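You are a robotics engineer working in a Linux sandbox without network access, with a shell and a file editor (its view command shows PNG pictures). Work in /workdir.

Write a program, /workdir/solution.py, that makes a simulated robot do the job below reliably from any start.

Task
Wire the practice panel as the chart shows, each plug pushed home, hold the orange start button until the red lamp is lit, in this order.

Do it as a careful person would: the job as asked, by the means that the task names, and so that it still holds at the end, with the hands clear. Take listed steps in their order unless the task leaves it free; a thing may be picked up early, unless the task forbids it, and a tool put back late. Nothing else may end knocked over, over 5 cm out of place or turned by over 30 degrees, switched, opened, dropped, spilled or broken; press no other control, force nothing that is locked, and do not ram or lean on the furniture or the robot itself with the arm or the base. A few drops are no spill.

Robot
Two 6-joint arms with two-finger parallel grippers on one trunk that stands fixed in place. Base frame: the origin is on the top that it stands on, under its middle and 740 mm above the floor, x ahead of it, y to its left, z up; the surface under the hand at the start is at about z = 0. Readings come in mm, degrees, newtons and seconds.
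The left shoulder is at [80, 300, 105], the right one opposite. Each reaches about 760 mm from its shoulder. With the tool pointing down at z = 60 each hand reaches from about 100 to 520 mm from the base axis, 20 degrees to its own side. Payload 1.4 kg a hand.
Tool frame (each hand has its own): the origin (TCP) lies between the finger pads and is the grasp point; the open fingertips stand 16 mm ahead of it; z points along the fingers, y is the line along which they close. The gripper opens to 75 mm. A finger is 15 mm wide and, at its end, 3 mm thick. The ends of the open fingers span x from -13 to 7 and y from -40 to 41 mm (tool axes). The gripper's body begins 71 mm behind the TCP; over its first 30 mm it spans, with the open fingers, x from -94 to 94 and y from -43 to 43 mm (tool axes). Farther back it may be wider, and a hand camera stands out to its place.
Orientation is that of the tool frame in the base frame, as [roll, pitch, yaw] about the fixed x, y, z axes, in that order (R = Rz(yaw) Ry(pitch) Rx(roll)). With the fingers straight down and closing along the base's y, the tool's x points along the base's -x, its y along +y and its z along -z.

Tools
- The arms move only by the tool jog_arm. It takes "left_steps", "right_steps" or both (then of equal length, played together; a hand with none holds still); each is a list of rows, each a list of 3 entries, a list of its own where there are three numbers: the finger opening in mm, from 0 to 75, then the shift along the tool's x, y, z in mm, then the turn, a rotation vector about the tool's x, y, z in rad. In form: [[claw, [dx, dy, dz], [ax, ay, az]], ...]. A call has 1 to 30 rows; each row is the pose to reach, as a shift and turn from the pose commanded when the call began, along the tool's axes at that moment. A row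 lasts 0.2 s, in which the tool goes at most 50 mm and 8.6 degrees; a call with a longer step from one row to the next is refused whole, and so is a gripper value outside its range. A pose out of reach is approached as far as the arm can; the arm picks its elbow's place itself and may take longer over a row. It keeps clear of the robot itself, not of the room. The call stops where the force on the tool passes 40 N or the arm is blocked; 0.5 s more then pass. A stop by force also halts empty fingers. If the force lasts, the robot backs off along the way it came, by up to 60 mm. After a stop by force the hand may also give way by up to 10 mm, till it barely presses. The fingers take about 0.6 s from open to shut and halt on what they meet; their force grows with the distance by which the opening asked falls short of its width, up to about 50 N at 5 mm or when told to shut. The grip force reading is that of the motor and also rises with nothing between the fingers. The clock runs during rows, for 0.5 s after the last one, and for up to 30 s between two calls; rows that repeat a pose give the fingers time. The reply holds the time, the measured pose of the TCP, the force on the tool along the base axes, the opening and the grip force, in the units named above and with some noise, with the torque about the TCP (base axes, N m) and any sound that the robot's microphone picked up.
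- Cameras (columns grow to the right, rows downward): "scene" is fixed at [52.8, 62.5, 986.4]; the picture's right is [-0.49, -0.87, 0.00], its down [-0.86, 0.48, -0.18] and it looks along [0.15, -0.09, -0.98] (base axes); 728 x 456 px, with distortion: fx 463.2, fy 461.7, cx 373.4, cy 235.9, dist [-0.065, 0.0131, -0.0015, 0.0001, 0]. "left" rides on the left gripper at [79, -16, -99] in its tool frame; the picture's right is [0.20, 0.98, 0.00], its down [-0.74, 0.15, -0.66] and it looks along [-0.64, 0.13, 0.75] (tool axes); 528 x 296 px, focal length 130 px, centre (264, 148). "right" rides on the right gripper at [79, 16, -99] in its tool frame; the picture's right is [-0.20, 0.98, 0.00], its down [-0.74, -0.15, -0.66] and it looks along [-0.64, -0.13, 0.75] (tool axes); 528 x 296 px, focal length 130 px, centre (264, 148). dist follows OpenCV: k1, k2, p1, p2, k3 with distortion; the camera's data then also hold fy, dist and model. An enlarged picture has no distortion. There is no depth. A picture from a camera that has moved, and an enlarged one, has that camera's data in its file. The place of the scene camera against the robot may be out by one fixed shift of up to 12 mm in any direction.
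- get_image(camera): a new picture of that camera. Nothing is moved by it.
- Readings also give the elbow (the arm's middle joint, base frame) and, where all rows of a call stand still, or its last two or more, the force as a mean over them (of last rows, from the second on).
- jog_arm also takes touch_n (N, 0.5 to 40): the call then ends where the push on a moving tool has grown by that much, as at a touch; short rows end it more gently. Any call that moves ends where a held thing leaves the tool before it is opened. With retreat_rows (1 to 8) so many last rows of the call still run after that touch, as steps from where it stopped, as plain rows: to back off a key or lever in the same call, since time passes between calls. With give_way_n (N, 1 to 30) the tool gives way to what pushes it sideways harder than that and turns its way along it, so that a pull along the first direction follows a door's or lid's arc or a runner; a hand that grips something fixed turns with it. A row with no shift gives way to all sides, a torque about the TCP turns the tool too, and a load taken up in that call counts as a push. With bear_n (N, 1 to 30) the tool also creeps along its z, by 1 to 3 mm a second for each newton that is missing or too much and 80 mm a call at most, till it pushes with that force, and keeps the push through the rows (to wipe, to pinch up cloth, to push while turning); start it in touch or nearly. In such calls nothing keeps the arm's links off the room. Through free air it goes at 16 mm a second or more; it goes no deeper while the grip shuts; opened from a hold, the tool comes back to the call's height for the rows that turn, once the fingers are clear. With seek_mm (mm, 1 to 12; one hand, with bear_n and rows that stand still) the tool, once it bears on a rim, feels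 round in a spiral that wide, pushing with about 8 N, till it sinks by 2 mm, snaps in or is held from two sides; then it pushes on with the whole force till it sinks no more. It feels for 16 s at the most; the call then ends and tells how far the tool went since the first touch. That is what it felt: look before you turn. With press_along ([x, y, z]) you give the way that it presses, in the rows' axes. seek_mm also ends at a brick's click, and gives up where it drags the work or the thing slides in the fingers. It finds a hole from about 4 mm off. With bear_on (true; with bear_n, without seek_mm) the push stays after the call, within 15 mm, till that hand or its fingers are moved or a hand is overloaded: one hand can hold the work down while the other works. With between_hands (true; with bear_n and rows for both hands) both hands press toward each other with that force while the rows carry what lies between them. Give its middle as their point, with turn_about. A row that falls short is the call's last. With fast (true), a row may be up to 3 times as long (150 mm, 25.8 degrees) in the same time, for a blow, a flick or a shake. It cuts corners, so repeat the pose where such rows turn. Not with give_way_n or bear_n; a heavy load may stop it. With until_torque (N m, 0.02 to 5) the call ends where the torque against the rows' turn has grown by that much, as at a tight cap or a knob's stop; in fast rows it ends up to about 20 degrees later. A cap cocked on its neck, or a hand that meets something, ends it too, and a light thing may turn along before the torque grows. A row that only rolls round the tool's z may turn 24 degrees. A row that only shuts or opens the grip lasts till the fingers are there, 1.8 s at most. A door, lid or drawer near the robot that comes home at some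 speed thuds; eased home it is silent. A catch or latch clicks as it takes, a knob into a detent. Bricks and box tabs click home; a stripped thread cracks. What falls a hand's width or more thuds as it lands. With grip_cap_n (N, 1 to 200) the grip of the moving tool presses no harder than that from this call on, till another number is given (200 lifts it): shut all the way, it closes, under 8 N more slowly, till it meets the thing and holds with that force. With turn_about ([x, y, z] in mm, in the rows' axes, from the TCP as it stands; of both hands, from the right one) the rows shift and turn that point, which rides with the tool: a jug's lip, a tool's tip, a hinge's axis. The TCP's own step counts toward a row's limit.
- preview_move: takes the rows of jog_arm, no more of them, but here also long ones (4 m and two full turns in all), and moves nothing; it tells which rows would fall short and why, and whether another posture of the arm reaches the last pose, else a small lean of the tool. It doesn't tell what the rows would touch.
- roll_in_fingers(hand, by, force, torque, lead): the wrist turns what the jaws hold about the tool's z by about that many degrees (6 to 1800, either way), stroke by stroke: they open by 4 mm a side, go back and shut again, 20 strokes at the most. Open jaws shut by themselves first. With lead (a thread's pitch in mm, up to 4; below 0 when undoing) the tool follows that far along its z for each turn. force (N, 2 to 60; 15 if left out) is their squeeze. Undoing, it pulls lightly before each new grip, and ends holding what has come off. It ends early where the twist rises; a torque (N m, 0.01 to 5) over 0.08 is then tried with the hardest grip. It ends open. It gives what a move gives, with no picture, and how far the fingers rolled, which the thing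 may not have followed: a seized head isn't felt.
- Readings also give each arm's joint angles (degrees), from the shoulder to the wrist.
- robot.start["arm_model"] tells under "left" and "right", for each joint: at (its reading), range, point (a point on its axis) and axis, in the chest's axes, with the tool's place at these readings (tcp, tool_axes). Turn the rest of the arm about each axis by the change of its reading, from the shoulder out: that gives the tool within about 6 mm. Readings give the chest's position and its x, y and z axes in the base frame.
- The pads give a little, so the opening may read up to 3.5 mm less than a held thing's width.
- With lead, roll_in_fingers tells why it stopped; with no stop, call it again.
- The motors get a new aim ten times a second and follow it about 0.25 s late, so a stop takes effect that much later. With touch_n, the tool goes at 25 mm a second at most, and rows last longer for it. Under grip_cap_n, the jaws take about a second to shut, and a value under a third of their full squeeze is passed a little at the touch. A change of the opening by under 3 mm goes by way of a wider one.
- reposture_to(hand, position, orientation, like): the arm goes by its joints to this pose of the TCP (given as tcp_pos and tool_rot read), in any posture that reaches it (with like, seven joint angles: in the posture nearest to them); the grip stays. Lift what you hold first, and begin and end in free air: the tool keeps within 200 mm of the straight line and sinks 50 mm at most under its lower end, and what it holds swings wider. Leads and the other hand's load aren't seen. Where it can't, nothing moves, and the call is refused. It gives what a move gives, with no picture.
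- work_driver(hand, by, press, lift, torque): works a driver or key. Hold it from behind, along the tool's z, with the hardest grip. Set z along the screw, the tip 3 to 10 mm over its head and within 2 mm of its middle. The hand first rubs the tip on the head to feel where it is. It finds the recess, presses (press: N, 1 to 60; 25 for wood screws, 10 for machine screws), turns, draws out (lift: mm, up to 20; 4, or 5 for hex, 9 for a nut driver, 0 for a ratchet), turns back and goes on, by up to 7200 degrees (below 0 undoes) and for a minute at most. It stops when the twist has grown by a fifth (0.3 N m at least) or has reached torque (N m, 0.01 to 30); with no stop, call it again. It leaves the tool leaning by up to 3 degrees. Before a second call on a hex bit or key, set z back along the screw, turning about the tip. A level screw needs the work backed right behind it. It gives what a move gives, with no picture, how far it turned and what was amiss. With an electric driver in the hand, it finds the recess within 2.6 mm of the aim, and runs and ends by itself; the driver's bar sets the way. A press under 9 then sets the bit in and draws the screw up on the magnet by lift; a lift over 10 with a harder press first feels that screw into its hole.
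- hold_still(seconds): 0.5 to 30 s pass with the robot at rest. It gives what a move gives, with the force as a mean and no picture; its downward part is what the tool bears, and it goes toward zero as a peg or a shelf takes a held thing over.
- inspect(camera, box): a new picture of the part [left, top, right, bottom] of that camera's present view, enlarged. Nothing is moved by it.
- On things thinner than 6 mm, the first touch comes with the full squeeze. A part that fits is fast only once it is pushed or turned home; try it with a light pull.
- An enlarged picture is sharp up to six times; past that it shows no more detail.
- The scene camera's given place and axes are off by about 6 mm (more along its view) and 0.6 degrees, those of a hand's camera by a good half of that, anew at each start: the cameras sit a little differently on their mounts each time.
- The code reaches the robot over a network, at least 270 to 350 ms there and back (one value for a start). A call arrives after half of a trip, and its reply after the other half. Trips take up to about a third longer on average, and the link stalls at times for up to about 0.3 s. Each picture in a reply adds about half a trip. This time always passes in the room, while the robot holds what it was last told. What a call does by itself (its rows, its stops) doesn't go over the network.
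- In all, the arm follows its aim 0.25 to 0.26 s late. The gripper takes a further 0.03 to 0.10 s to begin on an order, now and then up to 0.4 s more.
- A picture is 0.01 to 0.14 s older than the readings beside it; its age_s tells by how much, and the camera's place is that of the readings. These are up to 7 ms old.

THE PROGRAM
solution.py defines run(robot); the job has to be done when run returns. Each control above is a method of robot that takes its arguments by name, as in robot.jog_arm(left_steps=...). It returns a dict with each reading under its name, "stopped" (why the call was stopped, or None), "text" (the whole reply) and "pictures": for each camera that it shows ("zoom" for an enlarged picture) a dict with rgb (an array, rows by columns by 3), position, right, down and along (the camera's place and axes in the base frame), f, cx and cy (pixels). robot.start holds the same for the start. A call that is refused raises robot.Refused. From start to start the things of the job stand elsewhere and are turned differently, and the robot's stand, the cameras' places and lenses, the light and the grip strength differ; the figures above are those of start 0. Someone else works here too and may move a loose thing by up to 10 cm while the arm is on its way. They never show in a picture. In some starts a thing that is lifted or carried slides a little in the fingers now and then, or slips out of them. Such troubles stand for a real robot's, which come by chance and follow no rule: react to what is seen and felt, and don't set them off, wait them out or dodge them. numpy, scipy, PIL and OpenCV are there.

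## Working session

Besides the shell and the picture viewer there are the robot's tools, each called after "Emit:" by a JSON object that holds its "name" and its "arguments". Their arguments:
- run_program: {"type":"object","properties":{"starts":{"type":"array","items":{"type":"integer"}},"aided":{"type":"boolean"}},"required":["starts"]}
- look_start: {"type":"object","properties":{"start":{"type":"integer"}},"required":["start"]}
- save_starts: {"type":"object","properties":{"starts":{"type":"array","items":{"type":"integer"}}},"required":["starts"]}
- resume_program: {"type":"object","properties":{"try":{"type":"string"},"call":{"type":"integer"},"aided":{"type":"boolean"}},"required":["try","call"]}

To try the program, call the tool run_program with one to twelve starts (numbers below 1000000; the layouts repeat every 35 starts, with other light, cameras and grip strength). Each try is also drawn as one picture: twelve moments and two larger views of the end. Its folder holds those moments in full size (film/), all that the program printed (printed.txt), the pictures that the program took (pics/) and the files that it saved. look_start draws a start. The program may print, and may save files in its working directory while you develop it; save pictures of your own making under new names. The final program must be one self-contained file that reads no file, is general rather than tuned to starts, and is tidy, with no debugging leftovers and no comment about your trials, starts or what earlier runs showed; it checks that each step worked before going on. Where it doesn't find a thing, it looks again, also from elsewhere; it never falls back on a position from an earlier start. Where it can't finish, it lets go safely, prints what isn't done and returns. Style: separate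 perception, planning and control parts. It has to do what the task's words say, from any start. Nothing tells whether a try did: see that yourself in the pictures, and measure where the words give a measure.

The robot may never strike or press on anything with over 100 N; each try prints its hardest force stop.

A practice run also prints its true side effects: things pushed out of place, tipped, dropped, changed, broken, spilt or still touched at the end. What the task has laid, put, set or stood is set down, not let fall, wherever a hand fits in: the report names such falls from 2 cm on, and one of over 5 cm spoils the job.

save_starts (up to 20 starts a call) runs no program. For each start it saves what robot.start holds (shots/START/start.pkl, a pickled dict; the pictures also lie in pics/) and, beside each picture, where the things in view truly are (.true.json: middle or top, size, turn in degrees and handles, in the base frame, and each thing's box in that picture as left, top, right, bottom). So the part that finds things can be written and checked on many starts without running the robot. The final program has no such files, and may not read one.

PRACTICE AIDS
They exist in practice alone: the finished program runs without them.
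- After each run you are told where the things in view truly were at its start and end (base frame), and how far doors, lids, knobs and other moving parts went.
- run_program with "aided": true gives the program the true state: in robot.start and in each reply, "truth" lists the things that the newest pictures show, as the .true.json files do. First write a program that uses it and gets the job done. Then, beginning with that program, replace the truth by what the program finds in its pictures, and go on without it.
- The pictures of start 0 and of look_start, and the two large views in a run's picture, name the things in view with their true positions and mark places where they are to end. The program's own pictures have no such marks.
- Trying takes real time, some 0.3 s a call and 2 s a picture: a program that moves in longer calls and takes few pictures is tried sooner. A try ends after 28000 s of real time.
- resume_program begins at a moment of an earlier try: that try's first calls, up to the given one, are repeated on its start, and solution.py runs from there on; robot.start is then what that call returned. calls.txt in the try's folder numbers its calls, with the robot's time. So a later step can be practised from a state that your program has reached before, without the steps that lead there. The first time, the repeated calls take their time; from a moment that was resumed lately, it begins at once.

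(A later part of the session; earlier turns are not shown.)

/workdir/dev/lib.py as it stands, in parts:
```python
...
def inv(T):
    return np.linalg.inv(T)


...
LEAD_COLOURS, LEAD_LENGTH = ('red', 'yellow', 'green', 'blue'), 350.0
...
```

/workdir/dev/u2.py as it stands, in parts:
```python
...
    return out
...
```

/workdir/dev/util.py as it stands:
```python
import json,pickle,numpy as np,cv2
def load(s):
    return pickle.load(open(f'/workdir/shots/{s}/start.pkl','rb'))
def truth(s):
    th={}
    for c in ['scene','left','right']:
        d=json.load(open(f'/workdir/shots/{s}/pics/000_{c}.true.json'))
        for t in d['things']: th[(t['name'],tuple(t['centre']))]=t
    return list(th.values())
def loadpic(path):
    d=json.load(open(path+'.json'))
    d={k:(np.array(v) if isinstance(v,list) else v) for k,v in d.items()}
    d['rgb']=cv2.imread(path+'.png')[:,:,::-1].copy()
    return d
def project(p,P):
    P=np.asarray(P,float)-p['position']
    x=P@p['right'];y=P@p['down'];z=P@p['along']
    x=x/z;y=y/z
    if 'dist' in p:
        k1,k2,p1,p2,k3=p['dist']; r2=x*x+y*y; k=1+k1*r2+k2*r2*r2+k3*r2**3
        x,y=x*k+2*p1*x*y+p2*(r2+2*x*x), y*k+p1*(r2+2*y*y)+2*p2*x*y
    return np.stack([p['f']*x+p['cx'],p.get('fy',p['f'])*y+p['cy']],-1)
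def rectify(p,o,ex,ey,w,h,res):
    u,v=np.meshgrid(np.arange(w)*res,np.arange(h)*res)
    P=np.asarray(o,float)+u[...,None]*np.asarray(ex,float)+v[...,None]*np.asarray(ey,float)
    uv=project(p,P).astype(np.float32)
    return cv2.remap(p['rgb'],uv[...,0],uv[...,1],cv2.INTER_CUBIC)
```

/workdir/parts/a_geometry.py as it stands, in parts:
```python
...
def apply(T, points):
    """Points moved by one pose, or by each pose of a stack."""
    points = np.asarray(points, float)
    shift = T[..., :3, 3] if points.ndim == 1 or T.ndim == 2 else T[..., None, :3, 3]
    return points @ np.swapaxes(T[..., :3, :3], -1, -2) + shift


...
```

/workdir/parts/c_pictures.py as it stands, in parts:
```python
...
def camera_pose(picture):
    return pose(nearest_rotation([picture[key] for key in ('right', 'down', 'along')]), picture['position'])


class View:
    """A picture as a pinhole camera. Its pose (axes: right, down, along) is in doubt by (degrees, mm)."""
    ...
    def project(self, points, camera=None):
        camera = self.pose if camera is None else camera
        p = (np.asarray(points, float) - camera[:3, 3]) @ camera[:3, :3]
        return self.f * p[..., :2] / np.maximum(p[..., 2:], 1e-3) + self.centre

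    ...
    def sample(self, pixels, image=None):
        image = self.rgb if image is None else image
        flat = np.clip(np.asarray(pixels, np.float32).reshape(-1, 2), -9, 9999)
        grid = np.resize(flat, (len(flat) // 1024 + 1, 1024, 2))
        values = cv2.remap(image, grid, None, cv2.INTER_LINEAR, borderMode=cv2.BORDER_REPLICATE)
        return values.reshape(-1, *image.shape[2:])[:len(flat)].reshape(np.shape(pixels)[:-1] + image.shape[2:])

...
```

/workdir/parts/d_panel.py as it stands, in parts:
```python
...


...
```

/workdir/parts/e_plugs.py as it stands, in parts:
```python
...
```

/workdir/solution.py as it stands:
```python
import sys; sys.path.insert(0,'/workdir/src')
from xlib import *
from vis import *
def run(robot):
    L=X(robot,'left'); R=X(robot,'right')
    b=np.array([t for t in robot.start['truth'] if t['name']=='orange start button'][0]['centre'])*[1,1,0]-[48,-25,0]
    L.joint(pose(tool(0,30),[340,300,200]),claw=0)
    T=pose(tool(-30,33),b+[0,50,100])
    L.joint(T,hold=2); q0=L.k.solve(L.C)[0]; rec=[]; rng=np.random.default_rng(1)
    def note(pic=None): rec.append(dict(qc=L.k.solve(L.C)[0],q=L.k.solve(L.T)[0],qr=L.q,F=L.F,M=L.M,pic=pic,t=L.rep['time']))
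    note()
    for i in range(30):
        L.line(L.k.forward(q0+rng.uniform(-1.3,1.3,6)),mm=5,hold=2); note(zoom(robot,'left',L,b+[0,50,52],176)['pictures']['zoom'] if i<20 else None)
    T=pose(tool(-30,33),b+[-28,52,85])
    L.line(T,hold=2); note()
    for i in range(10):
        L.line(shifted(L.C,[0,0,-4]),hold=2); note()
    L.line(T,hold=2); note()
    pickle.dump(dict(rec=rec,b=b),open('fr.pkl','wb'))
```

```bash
        cameras.sort(key=lambda camera: -self.match(view, spots, IDENTITY, camera, 15)[2])
        results = [self.fit_camera(view, spots, IDENTITY, camera, view.doubt) for camera in cameras[:3]]
        return max(results, key=lambda result: result[1], default=(view.pose, 0))


PANEL = Board([(x, y, (foot + top) / 2) for x, y, _, foot, top, _ in ROUND_PARTS.values()],
              [part[2] for part in ROUND_PARTS.values()], [part[5] for part in ROUND_PARTS.values()], UP)
CHART = Board([on_chart(*part[:2]) for part in ROUND_PARTS.values()],
              [CHART_SCALE * part[2] for part in ROUND_PARTS.values()],
              [part[5] for part in ROUND_PARTS.values()], CHART_NORMAL)


def round_outline(name, eye):
    """The silhouette of a round part: points, outward directions, and which of them face the eye."""
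    x, y, radius, foot, top, _ = ROUND_PARTS[name]
    out = heading(np.arange(28) * 360 / 28)
    near = out[:, :2] @ (eye[:2] - [x, y]) > radius
    return [x, y, 0] + radius * out + np.where(near, foot, top)[:, None] * UP, out, near


def square_outline(middle, half, count):
    out = np.repeat(heading(np.arange(4) * 90.0), count, 0)
    along = np.tile(np.linspace(-0.85, 0.85, count), 4)[:, None] * np.cross(UP, out)
    return middle + (out + along) * np.r_[half, 0], out


def panel_outline(eye):
    """Points on the panel's level edges, and the directions in which they get lighter."""
    pieces = [round_outline(name, eye)[:2] for name in SOCKETS]
    for name in ('FUSE', 'RUN', 'READY'):
        points, out, near = round_outline(name, eye)
        pieces.append((points[near], out[near]))
    pieces.append(square_outline(top_of('SUPPLY'), [15, 15], 6))
    points, out = square_outline(PANEL_TOP * UP, PANEL_HALF, 16)
    return tuple(map(np.concatenate, zip(*pieces, (points, -out))))


def refine_on_panel(view, camera):
    """Sharpen a camera pose on the panel's edges. Gives the pose and how many edges agree with it."""
    image = np.log(view.rgb.min(2).astype(np.float32) + 20)
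    change, agreeing = change_between(view.pose, camera), 0
    for reach in (2.5, 1.0):
        points, out = panel_outline(camera[:3, 3])
        seen = view.shows(view.project(points, camera), 3) & ((points - camera[:3, 3]) @ camera[:3, 2] > 15)
        if seen.sum() < 20:
            return camera, 0
        points, out = points[seen], out[seen]
        pixels = view.project(points, camera)
        normals = unit(view.project(points + 0.05 * np.cross(UP, out), camera) - pixels) @ [[0, -1], [1, 0]]
        normals *= np.sign(((view.project(points + 0.05 * out, camera) - pixels) * normals).sum(1))[:, None]
        scale = view.f / np.median(length(points - camera[:3, 3]))
        edges, heights = find_edges(view, image, pixels, normals, np.ceil(1 + reach * scale))
        points, normals, edges = (a[heights > 0.15] for a in (points, normals, edges))
        if len(points) < 20:
            return camera, 0
        edges = centre_edges(view, edges, normals)

        def misfit(c):
            miss = ((view.project(points, nudged(view.pose, c)) - edges) * normals).sum(1)
            return np.r_[miss / (0.25 + 0.08 * scale), c / view.doubt]
        result = least_squares(misfit, change, loss='cauchy', x_scale=view.doubt, max_nfev=20)
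        change, agreeing = result.x, int((np.abs(result.fun[:-6]) < 2).sum())
        camera = nudged(view.pose, change)
    return camera, agreeing


def find_panel(view):
    """The panel's place in the frame of the view's pose, or None."""
    place, _, score = PANEL.search(view, find_spots(view), view.doubt)
    return place if score >= 9 else None


def locate_on_panel(view):
    """Correct the view's pose by the panel in it. Tells whether enough of the panel was seen."""
    camera, score = PANEL.locate_camera(view, find_spots(view))
    known = view.doubt[0] < 2
    starts = [camera] * (score >= (2 if known else 5)) + [view.pose] * (known and score < 5)
    camera, agreeing = max((refine_on_panel(view, start) for start in starts), key=lambda r: r[1], default=(None, 0))
    if agreeing < 50 or (np.abs(change_between(view.pose, camera)) > 4 * view.doubt).any():
        return False
    view.pose = camera
    return True


def read_chart(view):
    """The chart's place and its wiring {colour: two sockets}; either is None where it was not made out."""
    place, camera, score = CHART.search(view, find_spots(view), np.repeat([3.0, 15.0], 3))
    if score < 5.5:
        return None, None
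    ends = {}
    for name, (x, y) in SOCKETS.items():
        disc, paper = (view.project(apply(place, [on_chart(*xy) for xy in [x, y] + radius * CIRCLE]), camera)
                       for radius in (4.5, 12))
        around = view.sample(paper).astype(float)
        white = np.median(around[np.argsort(around.min(1))[len(CIRCLE) // 2:]], 0)
        readable = view.shows(disc).all() and white.min() > 0.75 * white.max()
        ends.setdefault(colour_name(np.median(view.sample(disc), 0), white) if readable else 'unseen', []).append(name)
    ends.pop('dark', None)
    whole = sorted(ends) == sorted(LEAD_COLOURS) and all(len(pair) == 2 for pair in ends.values())
    sheet = view.pose @ inv(camera) @ place
    middle = apply(sheet, on_chart(0, 0)) * [1, 1, 0]
    return placed(turn(UP, bearing(sheet[:3, 1]) - 90), on_chart(0, 0) * [1, 1, 0], middle), ends if whole else None


def lamp_glow(view):
    """How bright the RUN lamp is against the panel around it, in red and in the other channels."""
    lens = top_of('RUN') + np.concatenate([radius * heading(np.arange(12) * 30.0) for radius in (3, 6, 9)])
    around = top_of('RUN') * [1, 1, 0] + PANEL_TOP * UP + 21 * heading(np.arange(24) * 15.0)
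    if not view.shows(view.project(lens)).all():
        return None
    return np.median(view.sample(view.project(lens)), 0) / np.percentile(view.sample(view.project(around)), 70, axis=0)
E
cat > parts/e_plugs.py <<'E'
# ======================================================================================================
# Perception: plugs
# ======================================================================================================


def tint(view, colour):
    """How much each pixel looks like a lead's colour, or like the brass of a pin: about 0 to 1."""
    r, g, b = np.moveaxis(view.rgb.astype(np.float32), 2, 0)
    top = np.maximum(np.maximum(r, g), b) + 20
    if colour == 'red':
        return np.clip((r - np.maximum(g, b) - 0.8 * np.abs(g - b)) / top / 0.55, 0, 1)
    if colour == 'yellow':
        return np.clip((np.minimum(r, g) - b - np.maximum(np.abs(r - g) - 0.15 * top, 0)) / top / 0.55, 0, 1)
    if colour == 'green':
        return np.clip(((g - r) / top - 0.15) / 0.4, 0, 1) * np.clip((g - b) / top / 0.12, 0, 1)
    if colour == 'blue':
        return np.clip((b - np.maximum(r, g)) / top / 0.4, 0, 1)
    return np.clip((r - b) / top / 0.4 + 0.3, 0, 1.5)


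def stencil(along, across):
    return np.array([(z, w) for z in along for w in across], float)


# Points (along the plug, across it) that have the lead's colour, and points beside it that do not.
STENCILS = {'body': stencil((-3, -9, -15, -21, -27), (-4, 0, 4)), 'boot': stencil((-37, -41), (0,)),
            'left': stencil((-3, -11, -19, -27), (9.5,)), 'right': stencil((-3, -11, -19, -27), (-9.5,)),
            'front': stencil((5,), (-4.5, 4.5)), 'neck': stencil((-41,), (-6, 6)),
            'pin': stencil((8, 13), (0,)), 'cable': stencil((-47, -52, -57), (-6, -4, -2, 0, 2, 4, 6)),
            'beyond': stencil((24, 28, 32), (-6, -4, -2, 0, 2, 4, 6))}


def stencil_values(view, image, plugs):
    """The image under each stencil for a stack of plug poses."""
    origins, axes = plugs[:, None, :3, 3], plugs[:, None, :3, 2]
    across = unit(np.cross(axes, origins - view.eye))
    return {name: view.sample(view.project(origins + points[:, :1] * axes + points[:, 1:] * across), image)
            for name, points in STENCILS.items()}


def plug_likeness(view, image, plugs):
    """How well each pose explains a plug in the tinted image: up to about 1."""
    values = stencil_values(view, image, plugs)
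    mean = {name: v.mean(1) for name, v in values.items()}
    cable, beyond = (values[name].reshape(len(plugs), 3, -1).max(2).mean(1) for name in ('cable', 'beyond'))
    shape = mean['body'] - 0.35 * (mean['left'] + mean['right']) - 0.25 * mean['front'] - 0.2 * mean['neck']
    return 0.7 * shape + mean['body'] * (0.15 * mean['boot'] - 0.15 * mean['pin'] + 0.15 * cable - 0.1 * beyond)


def plug_outline(view, plug, parts):
    """Points on the plug's silhouette (in its own frame), their pixels, outward normals and parts."""
    hulls = {}
    for name, corners in PLUG_PARTS.items():
        pixels = view.project(apply(plug, corners)).astype(np.float32)
        order = cv2.convexHull(pixels, returnPoints=False)[:, 0]
        hulls[name] = corners[order], pixels[order]
    found = []
    for name in parts:
        corners, pixels = hulls[name]
        others = [hull[1] for other, hull in hulls.items() if other != name]
        for a, b, p, q in zip(corners, np.roll(corners, -1, 0), pixels, np.roll(pixels, -1, 0)):
            normal = unit([q[1] - p[1], p[0] - q[0]])
            count = int(length(b - a) / 1.5 + 0.6) * (length(q - p) > 0.3)
            for share in (np.arange(count) + 0.5) / max(count, 1):
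                pixel = p + share * (q - p)
                if all(cv2.pointPolygonTest(hull, tuple(map(float, pixel + normal)), True) < -1 for hull in others):
                    found.append((a + share * (b - a), normal, name))
    return tuple(map(np.array, zip(*found)))


@dataclass
class Sighting:
    """A plug's pose, and the shares of its body's and its pin's outline that the picture bears out."""
    pose: np.ndarray
    body: float
    pin: float


def fit_plug(view, colour, plug, doubts, reaches=(3.0, 1.5, 0.8), visible=None, parts=tuple(PLUG_PARTS)):
    """Sharpen a plug's pose on its outline.

    doubts(pose) gives what speaks against a pose, in standard deviations; visible(points) tells which
    points of the world nothing known hides."""
    images = {False: -tint(view, colour), True: -tint(view, 'brass')}
    scale = view.scale_at(plug[:3, 3])
    shares = (0.0, 0.0)
    for reach in reaches:
        points, normals, names = plug_outline(view, plug, parts)
        pixels = view.project(apply(plug, points))
        seen = view.shows(pixels, 3) & (visible(apply(plug, points)) if visible else True)
        points, normals, pixels, brass = points[seen], normals[seen], pixels[seen], names[seen] == 'pin'
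        edges, heights = pixels.copy(), np.zeros(len(pixels))
        for kind in set(brass):
            edges[brass == kind], heights[brass == kind] = find_edges(
                view, images[kind], pixels[brass == kind], normals[brass == kind], np.ceil(0.5 + reach * scale))
        good = heights > np.where(brass, 0.06, 0.12)
        if good.sum() < 10:
            return Sighting(plug, 0.0, 0.0)
        points, normals, start = points[good], normals[good], plug
        edges = centre_edges(view, edges[good], normals)

        def moved(c):
            return start @ pose(from_rotvec([c[0], c[1], 0]), c[2:])

        def misses(c):
            return ((view.project(apply(moved(c), points)) - edges) * normals).sum(1) / (0.3 + 0.1 * scale * reach)

        def misfit(c):
            miss = misses(c)
            return np.r_[np.sign(miss) * np.sqrt(np.log1p(miss ** 2)), doubts(moved(c))]
        change = least_squares(misfit, np.zeros(5), max_nfev=15).x
        plug = moved(change)
        good[good] = np.abs(misses(change)) < 2
        shares = [good[brass == kind].sum() / max((brass == kind).sum(), 8) for kind in (False, True)]
    return Sighting(plug, *shares)


def lying_doubts(level, spread, tilt):
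    return lambda plug: [(apply(plug, [0, 0, -15])[2] - level) / spread, np.degrees(plug[2, 2]) / tilt]


def find_lying_plugs(view, colour, ignored, spread=3.0):
    """Plugs of one colour that lie on the table or the panel, best first; ignored masks pixels."""
    image = tint(view, colour)
    rows, columns = np.nonzero((image > 0.45) & ~ignored)
    pixels = np.stack([columns, rows], 1)[::1 + len(rows) // 20000]
    middles = []
    for level in (PLUG_RADIUS, PANEL_TOP + PLUG_RADIUS):
        points = view.on_level(pixels, level)
        on_panel = (np.abs(points[:, :2]) < PANEL_HALF + 10 * np.sign(level - PANEL_TOP)).all(1)
        points = points[(on_panel == (level > PANEL_TOP)) & (length(points) < 800)]
        middles.append(np.unique(np.round(points / [2.5, 2.5, 1]), axis=0) * [2.5, 2.5, 1])
    middles = np.concatenate(middles)
    if len(middles):
        around = middles[:, None] + 3.5 * heading(np.arange(8) * 45.0)
        middles = middles[view.sample(view.project(around), image).mean(1) > 0.5][:2500]
    if not len(middles):
        return []
    axes = heading(np.arange(0, 360, 10.0))
    best = []
    for some in np.array_split(middles, len(middles) // 150 + 1):
        plugs = frame(axes, UP, some[:, None] + 15 * axes)
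        scores = plug_likeness(view, image, plugs.reshape(-1, 4, 4)).reshape(len(some), -1)
        best += [(row.max(), middle, options[row.argmax()]) for row, middle, options in zip(scores, some, plugs)]
    found = []
    for score, middle, plug in sorted(best, key=lambda entry: -entry[0]):
        if score > 0.4 and len(found) < 4 and all(
                length(view.project(middle) - view.project(other)) > 11 * view.scale_at(middle) for _, other, _ in found):
            found.append((score, middle, plug))
    sightings = [(score, fit_plug(view, colour, plug, lying_doubts(middle[2], spread, 2.0))) for score, middle, plug in found]
    sightings.sort(key=lambda entry: -entry[0] - entry[1].body)
    return [sighting for _, sighting in sightings if sighting.body > 0.45]


def grip_angle(held):
    """The angle from the fingers to a held plug (tool frame), counted toward the camera."""
    return np.degrees(np.arctan2(held[0, 2], held[2, 2]))


def find_held_plug(view, colour, tool, before=None, parts=tuple(PLUG_PARTS)):
    """The plug between the fingers, with its pose in the tool's frame; or None."""
    into_tool = inv(tool)
    eye = apply(into_tool, view.eye)

    def visible(points):
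        local = apply(into_tool, points)
        share = (np.sign(eye[1]) * PLUG_RADIUS - eye[1]) / (local[:, 1] - eye[1])
        x, _, z = (eye + share[:, None] * (local - eye)).T
        return ~((share < 1.08) & (x < 9) & (z < FINGER_TIP + 2))

    def doubts(plug):
        held = into_tool @ plug
        beside = apply(inv(held), PINCH)
        return [beside[0] / 3.5, beside[1] / 2.5, np.degrees(held[1, 2]) / 1.5]

    if before is not None:
        sighting = fit_plug(view, colour, tool @ before, doubts, (1.2, 0.8), visible, parts)
        if sighting.body > 0.6:
            return Sighting(into_tool @ sighting.pose, sighting.body, sighting.pin)
    angles, slides, sides = (a.ravel() for a in np.meshgrid(np.r_[0:111:5.0], np.r_[4:36:1.5], np.r_[-6:6.1:1.5]))
    axes = turn([0, 1, 0], angles) @ UP
    plugs = tool @ frame(axes, [0, 1, 0], PINCH + slides[:, None] * axes + sides[:, None] * [0, 1, 0])
    scores = plug_likeness(view, tint(view, colour), plugs)
    starts = [plugs[np.where(np.abs(angles - angle) < 15, scores, -1).argmax()] for angle in (15, 40, 65, 90)]
    sightings = [fit_plug(view, colour, start, doubts, visible=visible, parts=parts) for start in starts] * (scores.max() > 0.3)
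    best = max(sightings, key=lambda s: s.body + 0.5 * s.pin, default=None)
    return Sighting(into_tool @ best.pose, best.body, best.pin) if best and best.body > 0.45 else None
E
cat > build.py <<'E'
import glob,sys
def text(upto='z'):
    return '\n\n'.join(open(f).read().rstrip('\n')+'\n' for f in sorted(glob.glob('/workdir/parts/*.py')) if f.split('/')[-1][0]<=upto)
if __name__=='__main__':
    t=text(); open('/workdir/dev/lib.py','w').write(t)
    if len(sys.argv)>1:
        if sys.argv[1]=='final': open('/workdir/solution.py','w').write(t)
        else: open('/workdir/solution.py','w').write(t+'\n\n'+open('/workdir/dev/'+sys.argv[1]).read())
E
python build.py; cd dev; cat > u2.py <<'E'
import sys,time,json,pickle,glob,os
from lib import *
from util import load,truth,loadpic
np.set_printoptions(precision=1,suppress=True,linewidth=200)
def true_panel(s):
    t=truth(s%35)
    b=np.array([x for x in t if x['name']=='orange start button'][0]['centre']); l=[x for x in t if x['name']=='red run lamp'][0]
    R=turn(UP,np.float64(l['yaw']+90)); return pose(R,b*[1,1,0]-R@[48,-25,0])
def true_plugs(s,c,things=None):
    W=inv(true_panel(s)); out=[]
    for t in (things or truth(s)):
        if t['name']==c+' plug':
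            d=heading(t['yaw']-90.); out.append(W@frame(d,UP,np.array(t['centre'])+8*d))
    return out
def draw(view,plug,im,k=1,col=(255,0,255)):
    pts,nr,names=plug_outline(view,plug,tuple(PLUG_PARTS))
    for p in view.project(apply(plug,pts)): cv2.circle(im,tuple(np.round((p+0.5)*k-0.5).astype(int).tolist()),0 if k==1 else 1,col,-1)
E
cat > t2.py <<'E'
from u2 import *
for s in range(35):
    pic=load(s)['pictures']['scene']; t0=time.time()
    v=View(pic,camera_pose(pic),(0.7,8)); P=find_panel(v); W=inv(true_panel(s))
    v.pose=inv(P)@v.pose; v.doubt=np.repeat([0.7,12],3); ok=locate_on_panel(v)
    place,wir=read_chart(v)
    out='%d %s %s %s'%(s,ok,None if place is None else np.r_[place[:2,3],bearing(place[:3,0])].round().tolist(),wir=={'red':['+24 V','FUSE 1'],'yellow':['FUSE 2','START 13'],'green':['START 14','RUN X1'],'blue':['0 V','RUN X2']} if wir else None)
    for c in LEAD_COLOURS:
        T=true_plugs(s,c); out+=' | '+c[0]+str(len(T))
        for g in find_lying_plugs(v,c,np.zeros(v.rgb.shape[:2],bool)):
            e=min(T,key=lambda t:length(t[:3,3]-g.pose[:3,3])) if T else IDENTITY
            d=length(e[:2,3]-g.pose[:2,3]); a=angle_between(e[:3,2],g.pose[:3,2])
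            out+=' %.0f/%.0f'%(d,a) if d<30 else ' (%.0f,%.0f:%.2f)'%(*g.pose[:2,3],g.body)
    print(out,'%.1fs'%(time.time()-t0))
E
python t2.py
```

```text
0 True [200.0, -76.0, -4.0] True | r1 | y2 | g2 1/0 1/4 (-121,-109:0.48) | b2 1/0 1/1 2.4s
1 True [192.0, -20.0, 4.0] None | r2 0/0 1/1 (-95,321:0.54) 7/4 | y2 | g2 1/4 1/0 (-132,-112:0.63) | b2 1/1 1/2 (-66,-244:0.53) 2.5s
2 True None None | r1 2/2 | y2 1/1 1/2 (-131,86:0.54) | g2 1/0 (-141,-73:0.49) | b2 1/1 0/1 2.1s
3 True [169.0, 8.0, -4.0] True | r2 2/1 1/1 | y2 1/1 | g2 0/1 1/0 | b2 2.2s
4 True [168.0, -87.0, 5.0] True | r2 1/1 1/1 | y2 | g2 1/1 0/1 | b2 1/0 1/0 (-89,-274:0.49) 2.1s
5 True [205.0, -5.0, 12.0] None | r1 2/1 (555,2:0.47) | y1 2/2 | g2 1/2 | b2 1/1 1/3 2.1s
6 True [159.0, 46.0, 4.0] True | r2 1/0 1/1 | y2 1/2 1/0 | g2 1/1 1/1 | b2 2/1 1/1 2.1s
7 True [178.0, 61.0, -6.0] True | r2 1/1 2/1 (-26,370:0.54) | y2 1/0 1/4 | g2 1/1 1/2 (-103,-142:0.50) | b2 0/1 1/2 (-52,-332:0.52) 2.6s
8 True [210.0, -32.0, -4.0] True | r2 1/2 2/2 (298,640:0.88) | y2 | g2 1/0 1/1 | b2 2/0 1/1 2.8s
9 True [194.0, 116.0, -9.0] True | r2 2/1 3/1 | y2 1/1 1/1 | g2 0/1 0/1 (9,-208:0.49) | b2 0/1 1/0 3.0s
10 True [193.0, 79.0, -13.0] True | r2 2/2 2/1 | y2 | g2 0/1 0/1 | b2 1/1 1/1 2.8s
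11 True [215.0, -69.0, 6.0] True | r2 1/0 | y2 | g2 1/1 1/1 | b2 1/0 1/1 2.8s
12 True [181.0, -86.0, 3.0] True | r2 0/1 1/1 (300,687:0.75) | y2 | g2 1/2 1/2 | b2 1/2 1/1 (-103,-180:0.57) 1.9s
13 True [201.0, -67.0, -11.0] True | r2 0/0 1/1 | y2 2/1 | g2 0/0 1/2 | b2 0/1 1/1 1.8s
14 True [227.0, -30.0, 7.0] True | r2 2/1 2/0 (-12,347:0.53) (-17,395:0.56) | y2 | g2 2/3 1/2 | b2 2/1 2/0 (59,-318:0.52) 2.0s
15 True [170.0, 60.0, -5.0] True | r2 1/2 | y2 | g2 1/1 1/1 2/2 | b2 2/1 2/1 2.4s
16 True [162.0, -115.0, -0.0] True | r1 2/2 (294,626:0.71) | y2 | g2 1/1 0/1 | b2 2/1 1/2 2/2 2.2s
17 True [166.0, 89.0, -4.0] None | r2 | y2 | g2 1/2 1/2 | b2 3/2 2/2 1.7s
18 True [181.0, 37.0, 8.0] True | r2 1/0 1/1 | y2 1/1 1/0 | g2 1/1 1/1 | b2 2/1 0/0 1.9s
19 True [190.0, 64.0, 12.0] True | r1 1/1 | y2 1/3 | g2 0/1 | b2 2/1 1/1 2.1s
20 True [212.0, -4.0, 3.0] True | r2 1/1 1/0 | y2 1/1 | g2 1/1 0/1 | b1 2.1s
21 True [174.0, 111.0, 6.0] None | r2 4/2 2/2 (4,365:0.49) | y2 | g2 1/1 2/1 | b2 1.8s
22 True [210.0, -27.0, 7.0] True | r2 3/4 2/2 (-140,262:0.54) | y2 | g2 1/3 1/3 | b2 1/2 2/3 1.9s
23 True [222.0, 5.0, 4.0] True | r2 (259,554:0.69) (126,419:0.47) | y2 | g2 0/3 1/3 | b2 1/0 1/0 (-115,-262:0.54) 1.6s
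24 True [201.0, -71.0, -4.0] None | r2 1/0 0/0 | y2 2/2 | g2 0/1 0/2 | b0 1.7s
25 True [204.0, -90.0, -3.0] True | r2 | y2 1/2 | g2 1/3 0/3 | b2 2/1 1/2 (-96,-262:0.54) 1.8s
26 True [225.0, -7.0, -5.0] True | r2 1/0 1/1 (-132,198:0.62) 7/2 | y2 | g2 2/1 2/1 | b2 1/1 2/2 1.8s
27 True [196.0, 58.0, 2.0] True | r2 1/0 1/1 | y2 0/2 | g2 0/2 0/1 | b1 1/2 (-99,-239:0.53) 1.7s
28 True [173.0, 43.0, -5.0] True | r1 | y2 | g2 0/0 0/1 | b2 1/1 0/0 1.7s
29 True [226.0, 46.0, -5.0] None | r2 2/3 2/3 (2,266:0.48) | y2 (-81,240:0.51) | g0 | b2 0/1 1/1 (3,-331:0.51) (364,276:0.47) 1.5s
30 True [166.0, 70.0, 3.0] None | r2 | y2 (262,252:0.49) | g2 1/2 1/1 | b2 2/3 1/1 2/2 (-118,-209:0.51) 1.5s
31 True [170.0, -90.0, -6.0] True | r1 1/1 | y2 | g2 0/1 1/1 | b2 1/1 2/1 2.2s
32 True [205.0, 98.0, -13.0] True | r2 1/0 1/1 (534,357:0.52) (549,428:0.48) | y2 3/2 3/1 | g2 2/3 1/1 | b1 3/2 (394,338:0.79) (-89,-331:0.47) 2.3s
33 True [207.0, -60.0, -5.0] True | r2 1/1 1/1 | y2 | g2 0/0 1/2 | b2 1/0 0/0 2.1s
34 True [167.0, -84.0, 1.0] True | r2 2/2 2/3 | y2 | g2 0/1 0/1 | b2 1/1 2/2 1.8s
```

```bash
cd /workdir/dev; cat > t3.py <<'E'
from u2 import *
rows=[]
for c in LEAD_COLOURS:
    row=[]; vals=[]
    for s in [0,4,8,10,14,16,21,29,33,9,18,32]:
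        pic=load(s)['pictures']['scene']; v=View(pic,camera_pose(pic),(0.7,8)); P=find_panel(v)
        v.pose=inv(P)@v.pose; v.doubt=np.repeat([0.7,12],3); ok=locate_on_panel(v)
        T=true_plugs(s,c)
        if not T: row.append(np.zeros((240,120,3),np.uint8)); continue
        p=v.project(apply(T[0],[0,0,-15])); vals.append(v.sample(p[None])[0].tolist())
        x,y=np.round(p).astype(int); a=v.rgb[y-30:y+30,x-30:x+30]; t=(tint(v,c)[y-30:y+30,x-30:x+30]*255).astype(np.uint8)
        row.append(cv2.resize(np.vstack([a,np.dstack([t]*3)]),(120,240)))
    print(c,vals); rows.append(np.hstack(row))
cv2.imwrite('v.png',np.vstack(rows)[:,:,::-1])
E
python t3.py
```

```text
red [[96, 57, 51], [210, 73, 67], [199, 56, 49], [158, 47, 43], [202, 66, 61], [214, 70, 62], [183, 56, 49], [192, 80, 74], [180, 52, 46], [164, 55, 51], [171, 58, 55], [200, 65, 59]]
yellow [[255, 237, 92], [220, 187, 47], [232, 192, 41], [211, 178, 51], [215, 183, 60], [253, 220, 82], [229, 189, 42], [214, 186, 67], [206, 171, 47], [232, 200, 48], [219, 192, 49], [244, 227, 91]]
green [[105, 189, 116], [56, 131, 71], [76, 164, 91], [77, 141, 88], [87, 172, 108], [93, 170, 101], [66, 142, 78], [84, 159, 97], [86, 179, 109], [88, 176, 110], [95, 208, 123]]
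blue [[82, 120, 199], [72, 108, 185], [77, 110, 188], [46, 69, 128], [61, 99, 186], [93, 124, 201], [61, 85, 139], [60, 101, 192], [82, 116, 195], [96, 137, 229], [52, 89, 166], [73, 116, 217]]
```

View /workdir/dev/v.png

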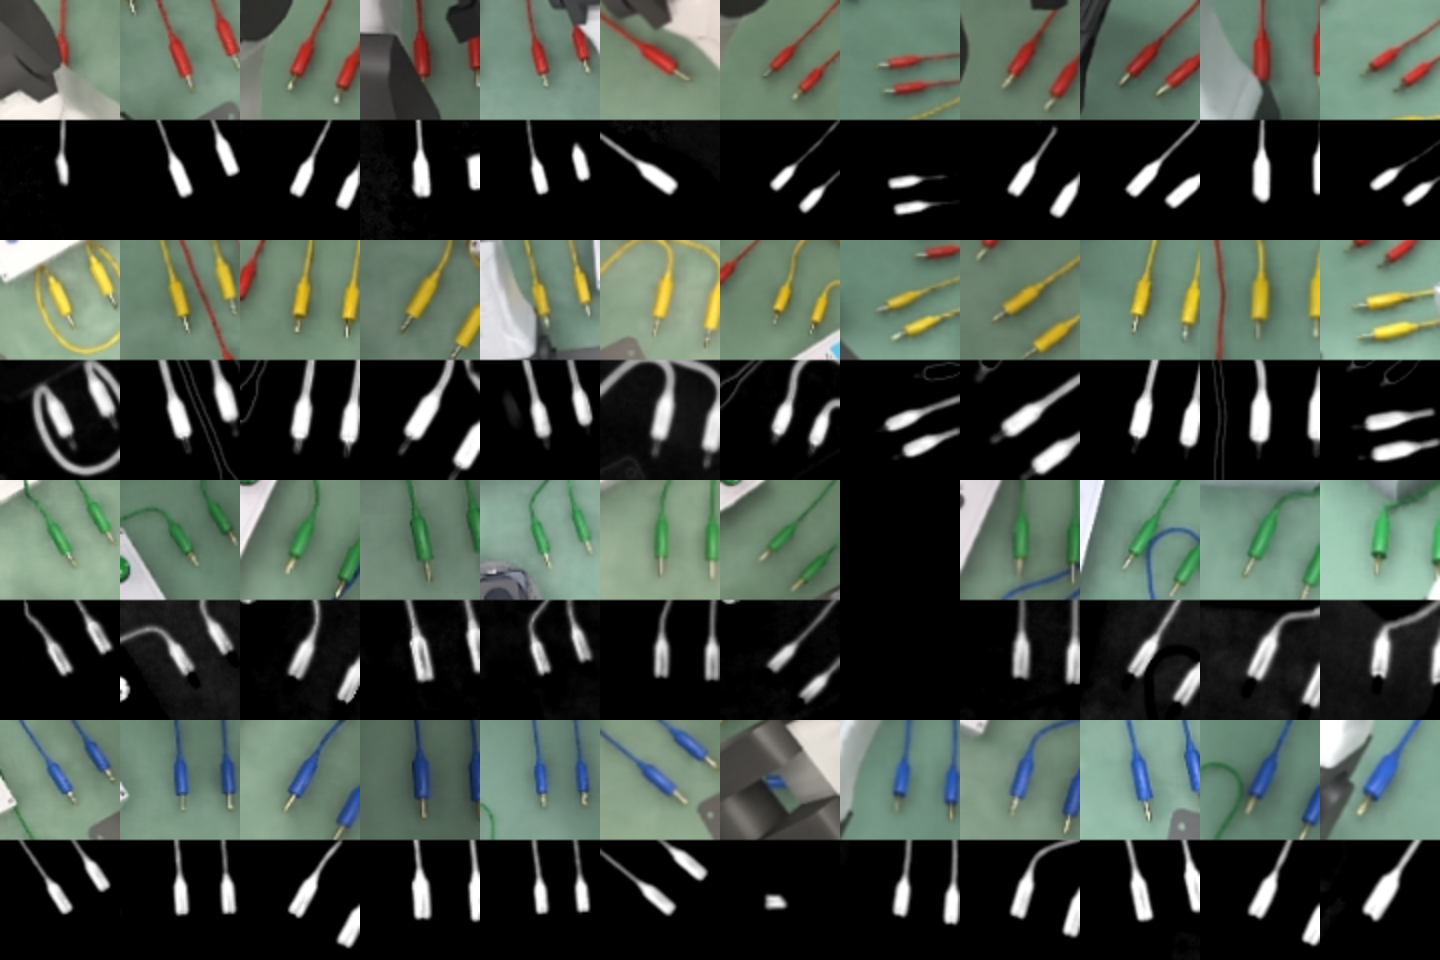

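```bash
cd /workdir && ls -la . parts dev && cat build.py
```

```text
.:
total 48
drwxr-xr-x  9 agent agent 4096 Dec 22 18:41 .
drwxr-xr-x 22 root  root  4096 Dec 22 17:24 ..
-rw-r--r--  1 agent agent  455 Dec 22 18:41 build.py
drwxr-xr-x  3 agent agent 4096 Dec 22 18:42 dev
drwxr-xr-x  2 agent agent 4096 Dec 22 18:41 parts
drwxr-xr-x  2 agent agent 4096 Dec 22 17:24 pics
drwxr-xr-x 22 agent agent 4096 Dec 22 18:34 runs
drwxr-xr-x 37 agent agent 4096 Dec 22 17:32 shots
-rw-r--r--  1 agent agent  970 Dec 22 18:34 solution.py
drwxr-xr-x  3 agent agent 4096 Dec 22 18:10 src
drwxr-xr-x  3 agent agent 4096 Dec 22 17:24 start0

dev:
total 23120
drwxr-xr-x 3 agent agent    4096 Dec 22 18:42 .
drwxr-xr-x 9 agent agent    4096 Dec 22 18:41 ..
drwxr-xr-x 2 agent agent    4096 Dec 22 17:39 __pycache__
-rw-r--r-- 1 agent agent    2473 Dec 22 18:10 ba.py
-rw-r--r-- 1 agent agent   46126 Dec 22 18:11 cams.pkl
-rw-r--r-- 1 agent agent    1391 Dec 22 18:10 chart.py
-rw-r--r-- 1 agent agent    2373 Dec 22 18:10 err.py
-rw-r--r-- 1 agent agent    1469 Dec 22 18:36 fr.py
-rw-r--r-- 1 agent agent    1089 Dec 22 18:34 lay.py
-rw-r--r-- 1 agent agent   38862 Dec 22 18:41 lib.py
-rw-r--r-- 1 agent agent    1185 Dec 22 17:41 mont.py
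-rw-r--r-- 1 agent agent 2572710 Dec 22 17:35 rect.png
-rw-r--r-- 1 agent agent     727 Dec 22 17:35 rect.py
-rw-r--r-- 1 agent agent 1344148 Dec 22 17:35 rect6.png
-rw-r--r-- 1 agent agent     441 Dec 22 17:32 sheet.py
-rw-r--r-- 1 agent agent 2810127 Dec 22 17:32 sheet0.png
-rw-r--r-- 1 agent agent 2912989 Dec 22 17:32 sheet1.png
-rw-r--r-- 1 agent agent 2891894 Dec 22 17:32 sheet2.png
-rw-r--r-- 1 agent agent 2815841 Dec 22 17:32 sheet3.png
-rw-r--r-- 1 agent agent 2893056 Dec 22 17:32 sheet4.png
-rw-r--r-- 1 agent agent 2362626 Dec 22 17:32 sheet5.png
-rw-r--r-- 1 agent agent    1249 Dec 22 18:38 shp.py
-rw-r--r-- 1 agent agent     273 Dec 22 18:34 st.py
-rw-r--r-- 1 agent agent    1134 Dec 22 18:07 t1.py
-rw-r--r-- 1 agent agent     973 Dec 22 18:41 t2.py
-rw-r--r-- 1 agent agent     770 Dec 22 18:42 t3.py
-rw-r--r-- 1 agent agent     930 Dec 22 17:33 tab.py
-rw-r--r-- 1 agent agent     819 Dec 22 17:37 tk.py
-rw-r--r-- 1 agent agent     872 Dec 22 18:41 u2.py
-rw-r--r-- 1 agent agent    1182 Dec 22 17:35 util.py
-rw-r--r-- 1 agent agent 1236436 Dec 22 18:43 v.png
-rw-r--r-- 1 agent agent 1636297 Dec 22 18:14 v1.png

parts:
total 52
drwxr-xr-x 2 agent agent 4096 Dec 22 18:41 .
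drwxr-xr-x 9 agent agent 4096 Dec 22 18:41 ..
-rw-r--r-- 1 agent agent 3947 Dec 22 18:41 a_geometry.py
-rw-r--r-- 1 agent agent 8008 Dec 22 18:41 b_models.py
-rw-r--r-- 1 agent agent 7310 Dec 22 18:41 c_pictures.py
-rw-r--r-- 1 agent agent 9835 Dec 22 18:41 d_panel.py
-rw-r--r-- 1 agent agent 9754 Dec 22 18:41 e_plugs.py
import glob,sys
def text(upto='z'):
    return '\n\n'.join(open(f).read().rstrip('\n')+'\n' for f in sorted(glob.glob('/workdir/parts/*.py')) if f.split('/')[-1][0]<=upto)
if __name__=='__main__':
    t=text(); open('/workdir/dev/lib.py','w').write(t)
    if len(sys.argv)>1:
        if sys.argv[1]=='final': open('/workdir/solution.py','w').write(t)
        else: open('/workdir/solution.py','w').write(t+'\n\n'+open('/workdir/dev/'+sys.argv[1]).read())
```

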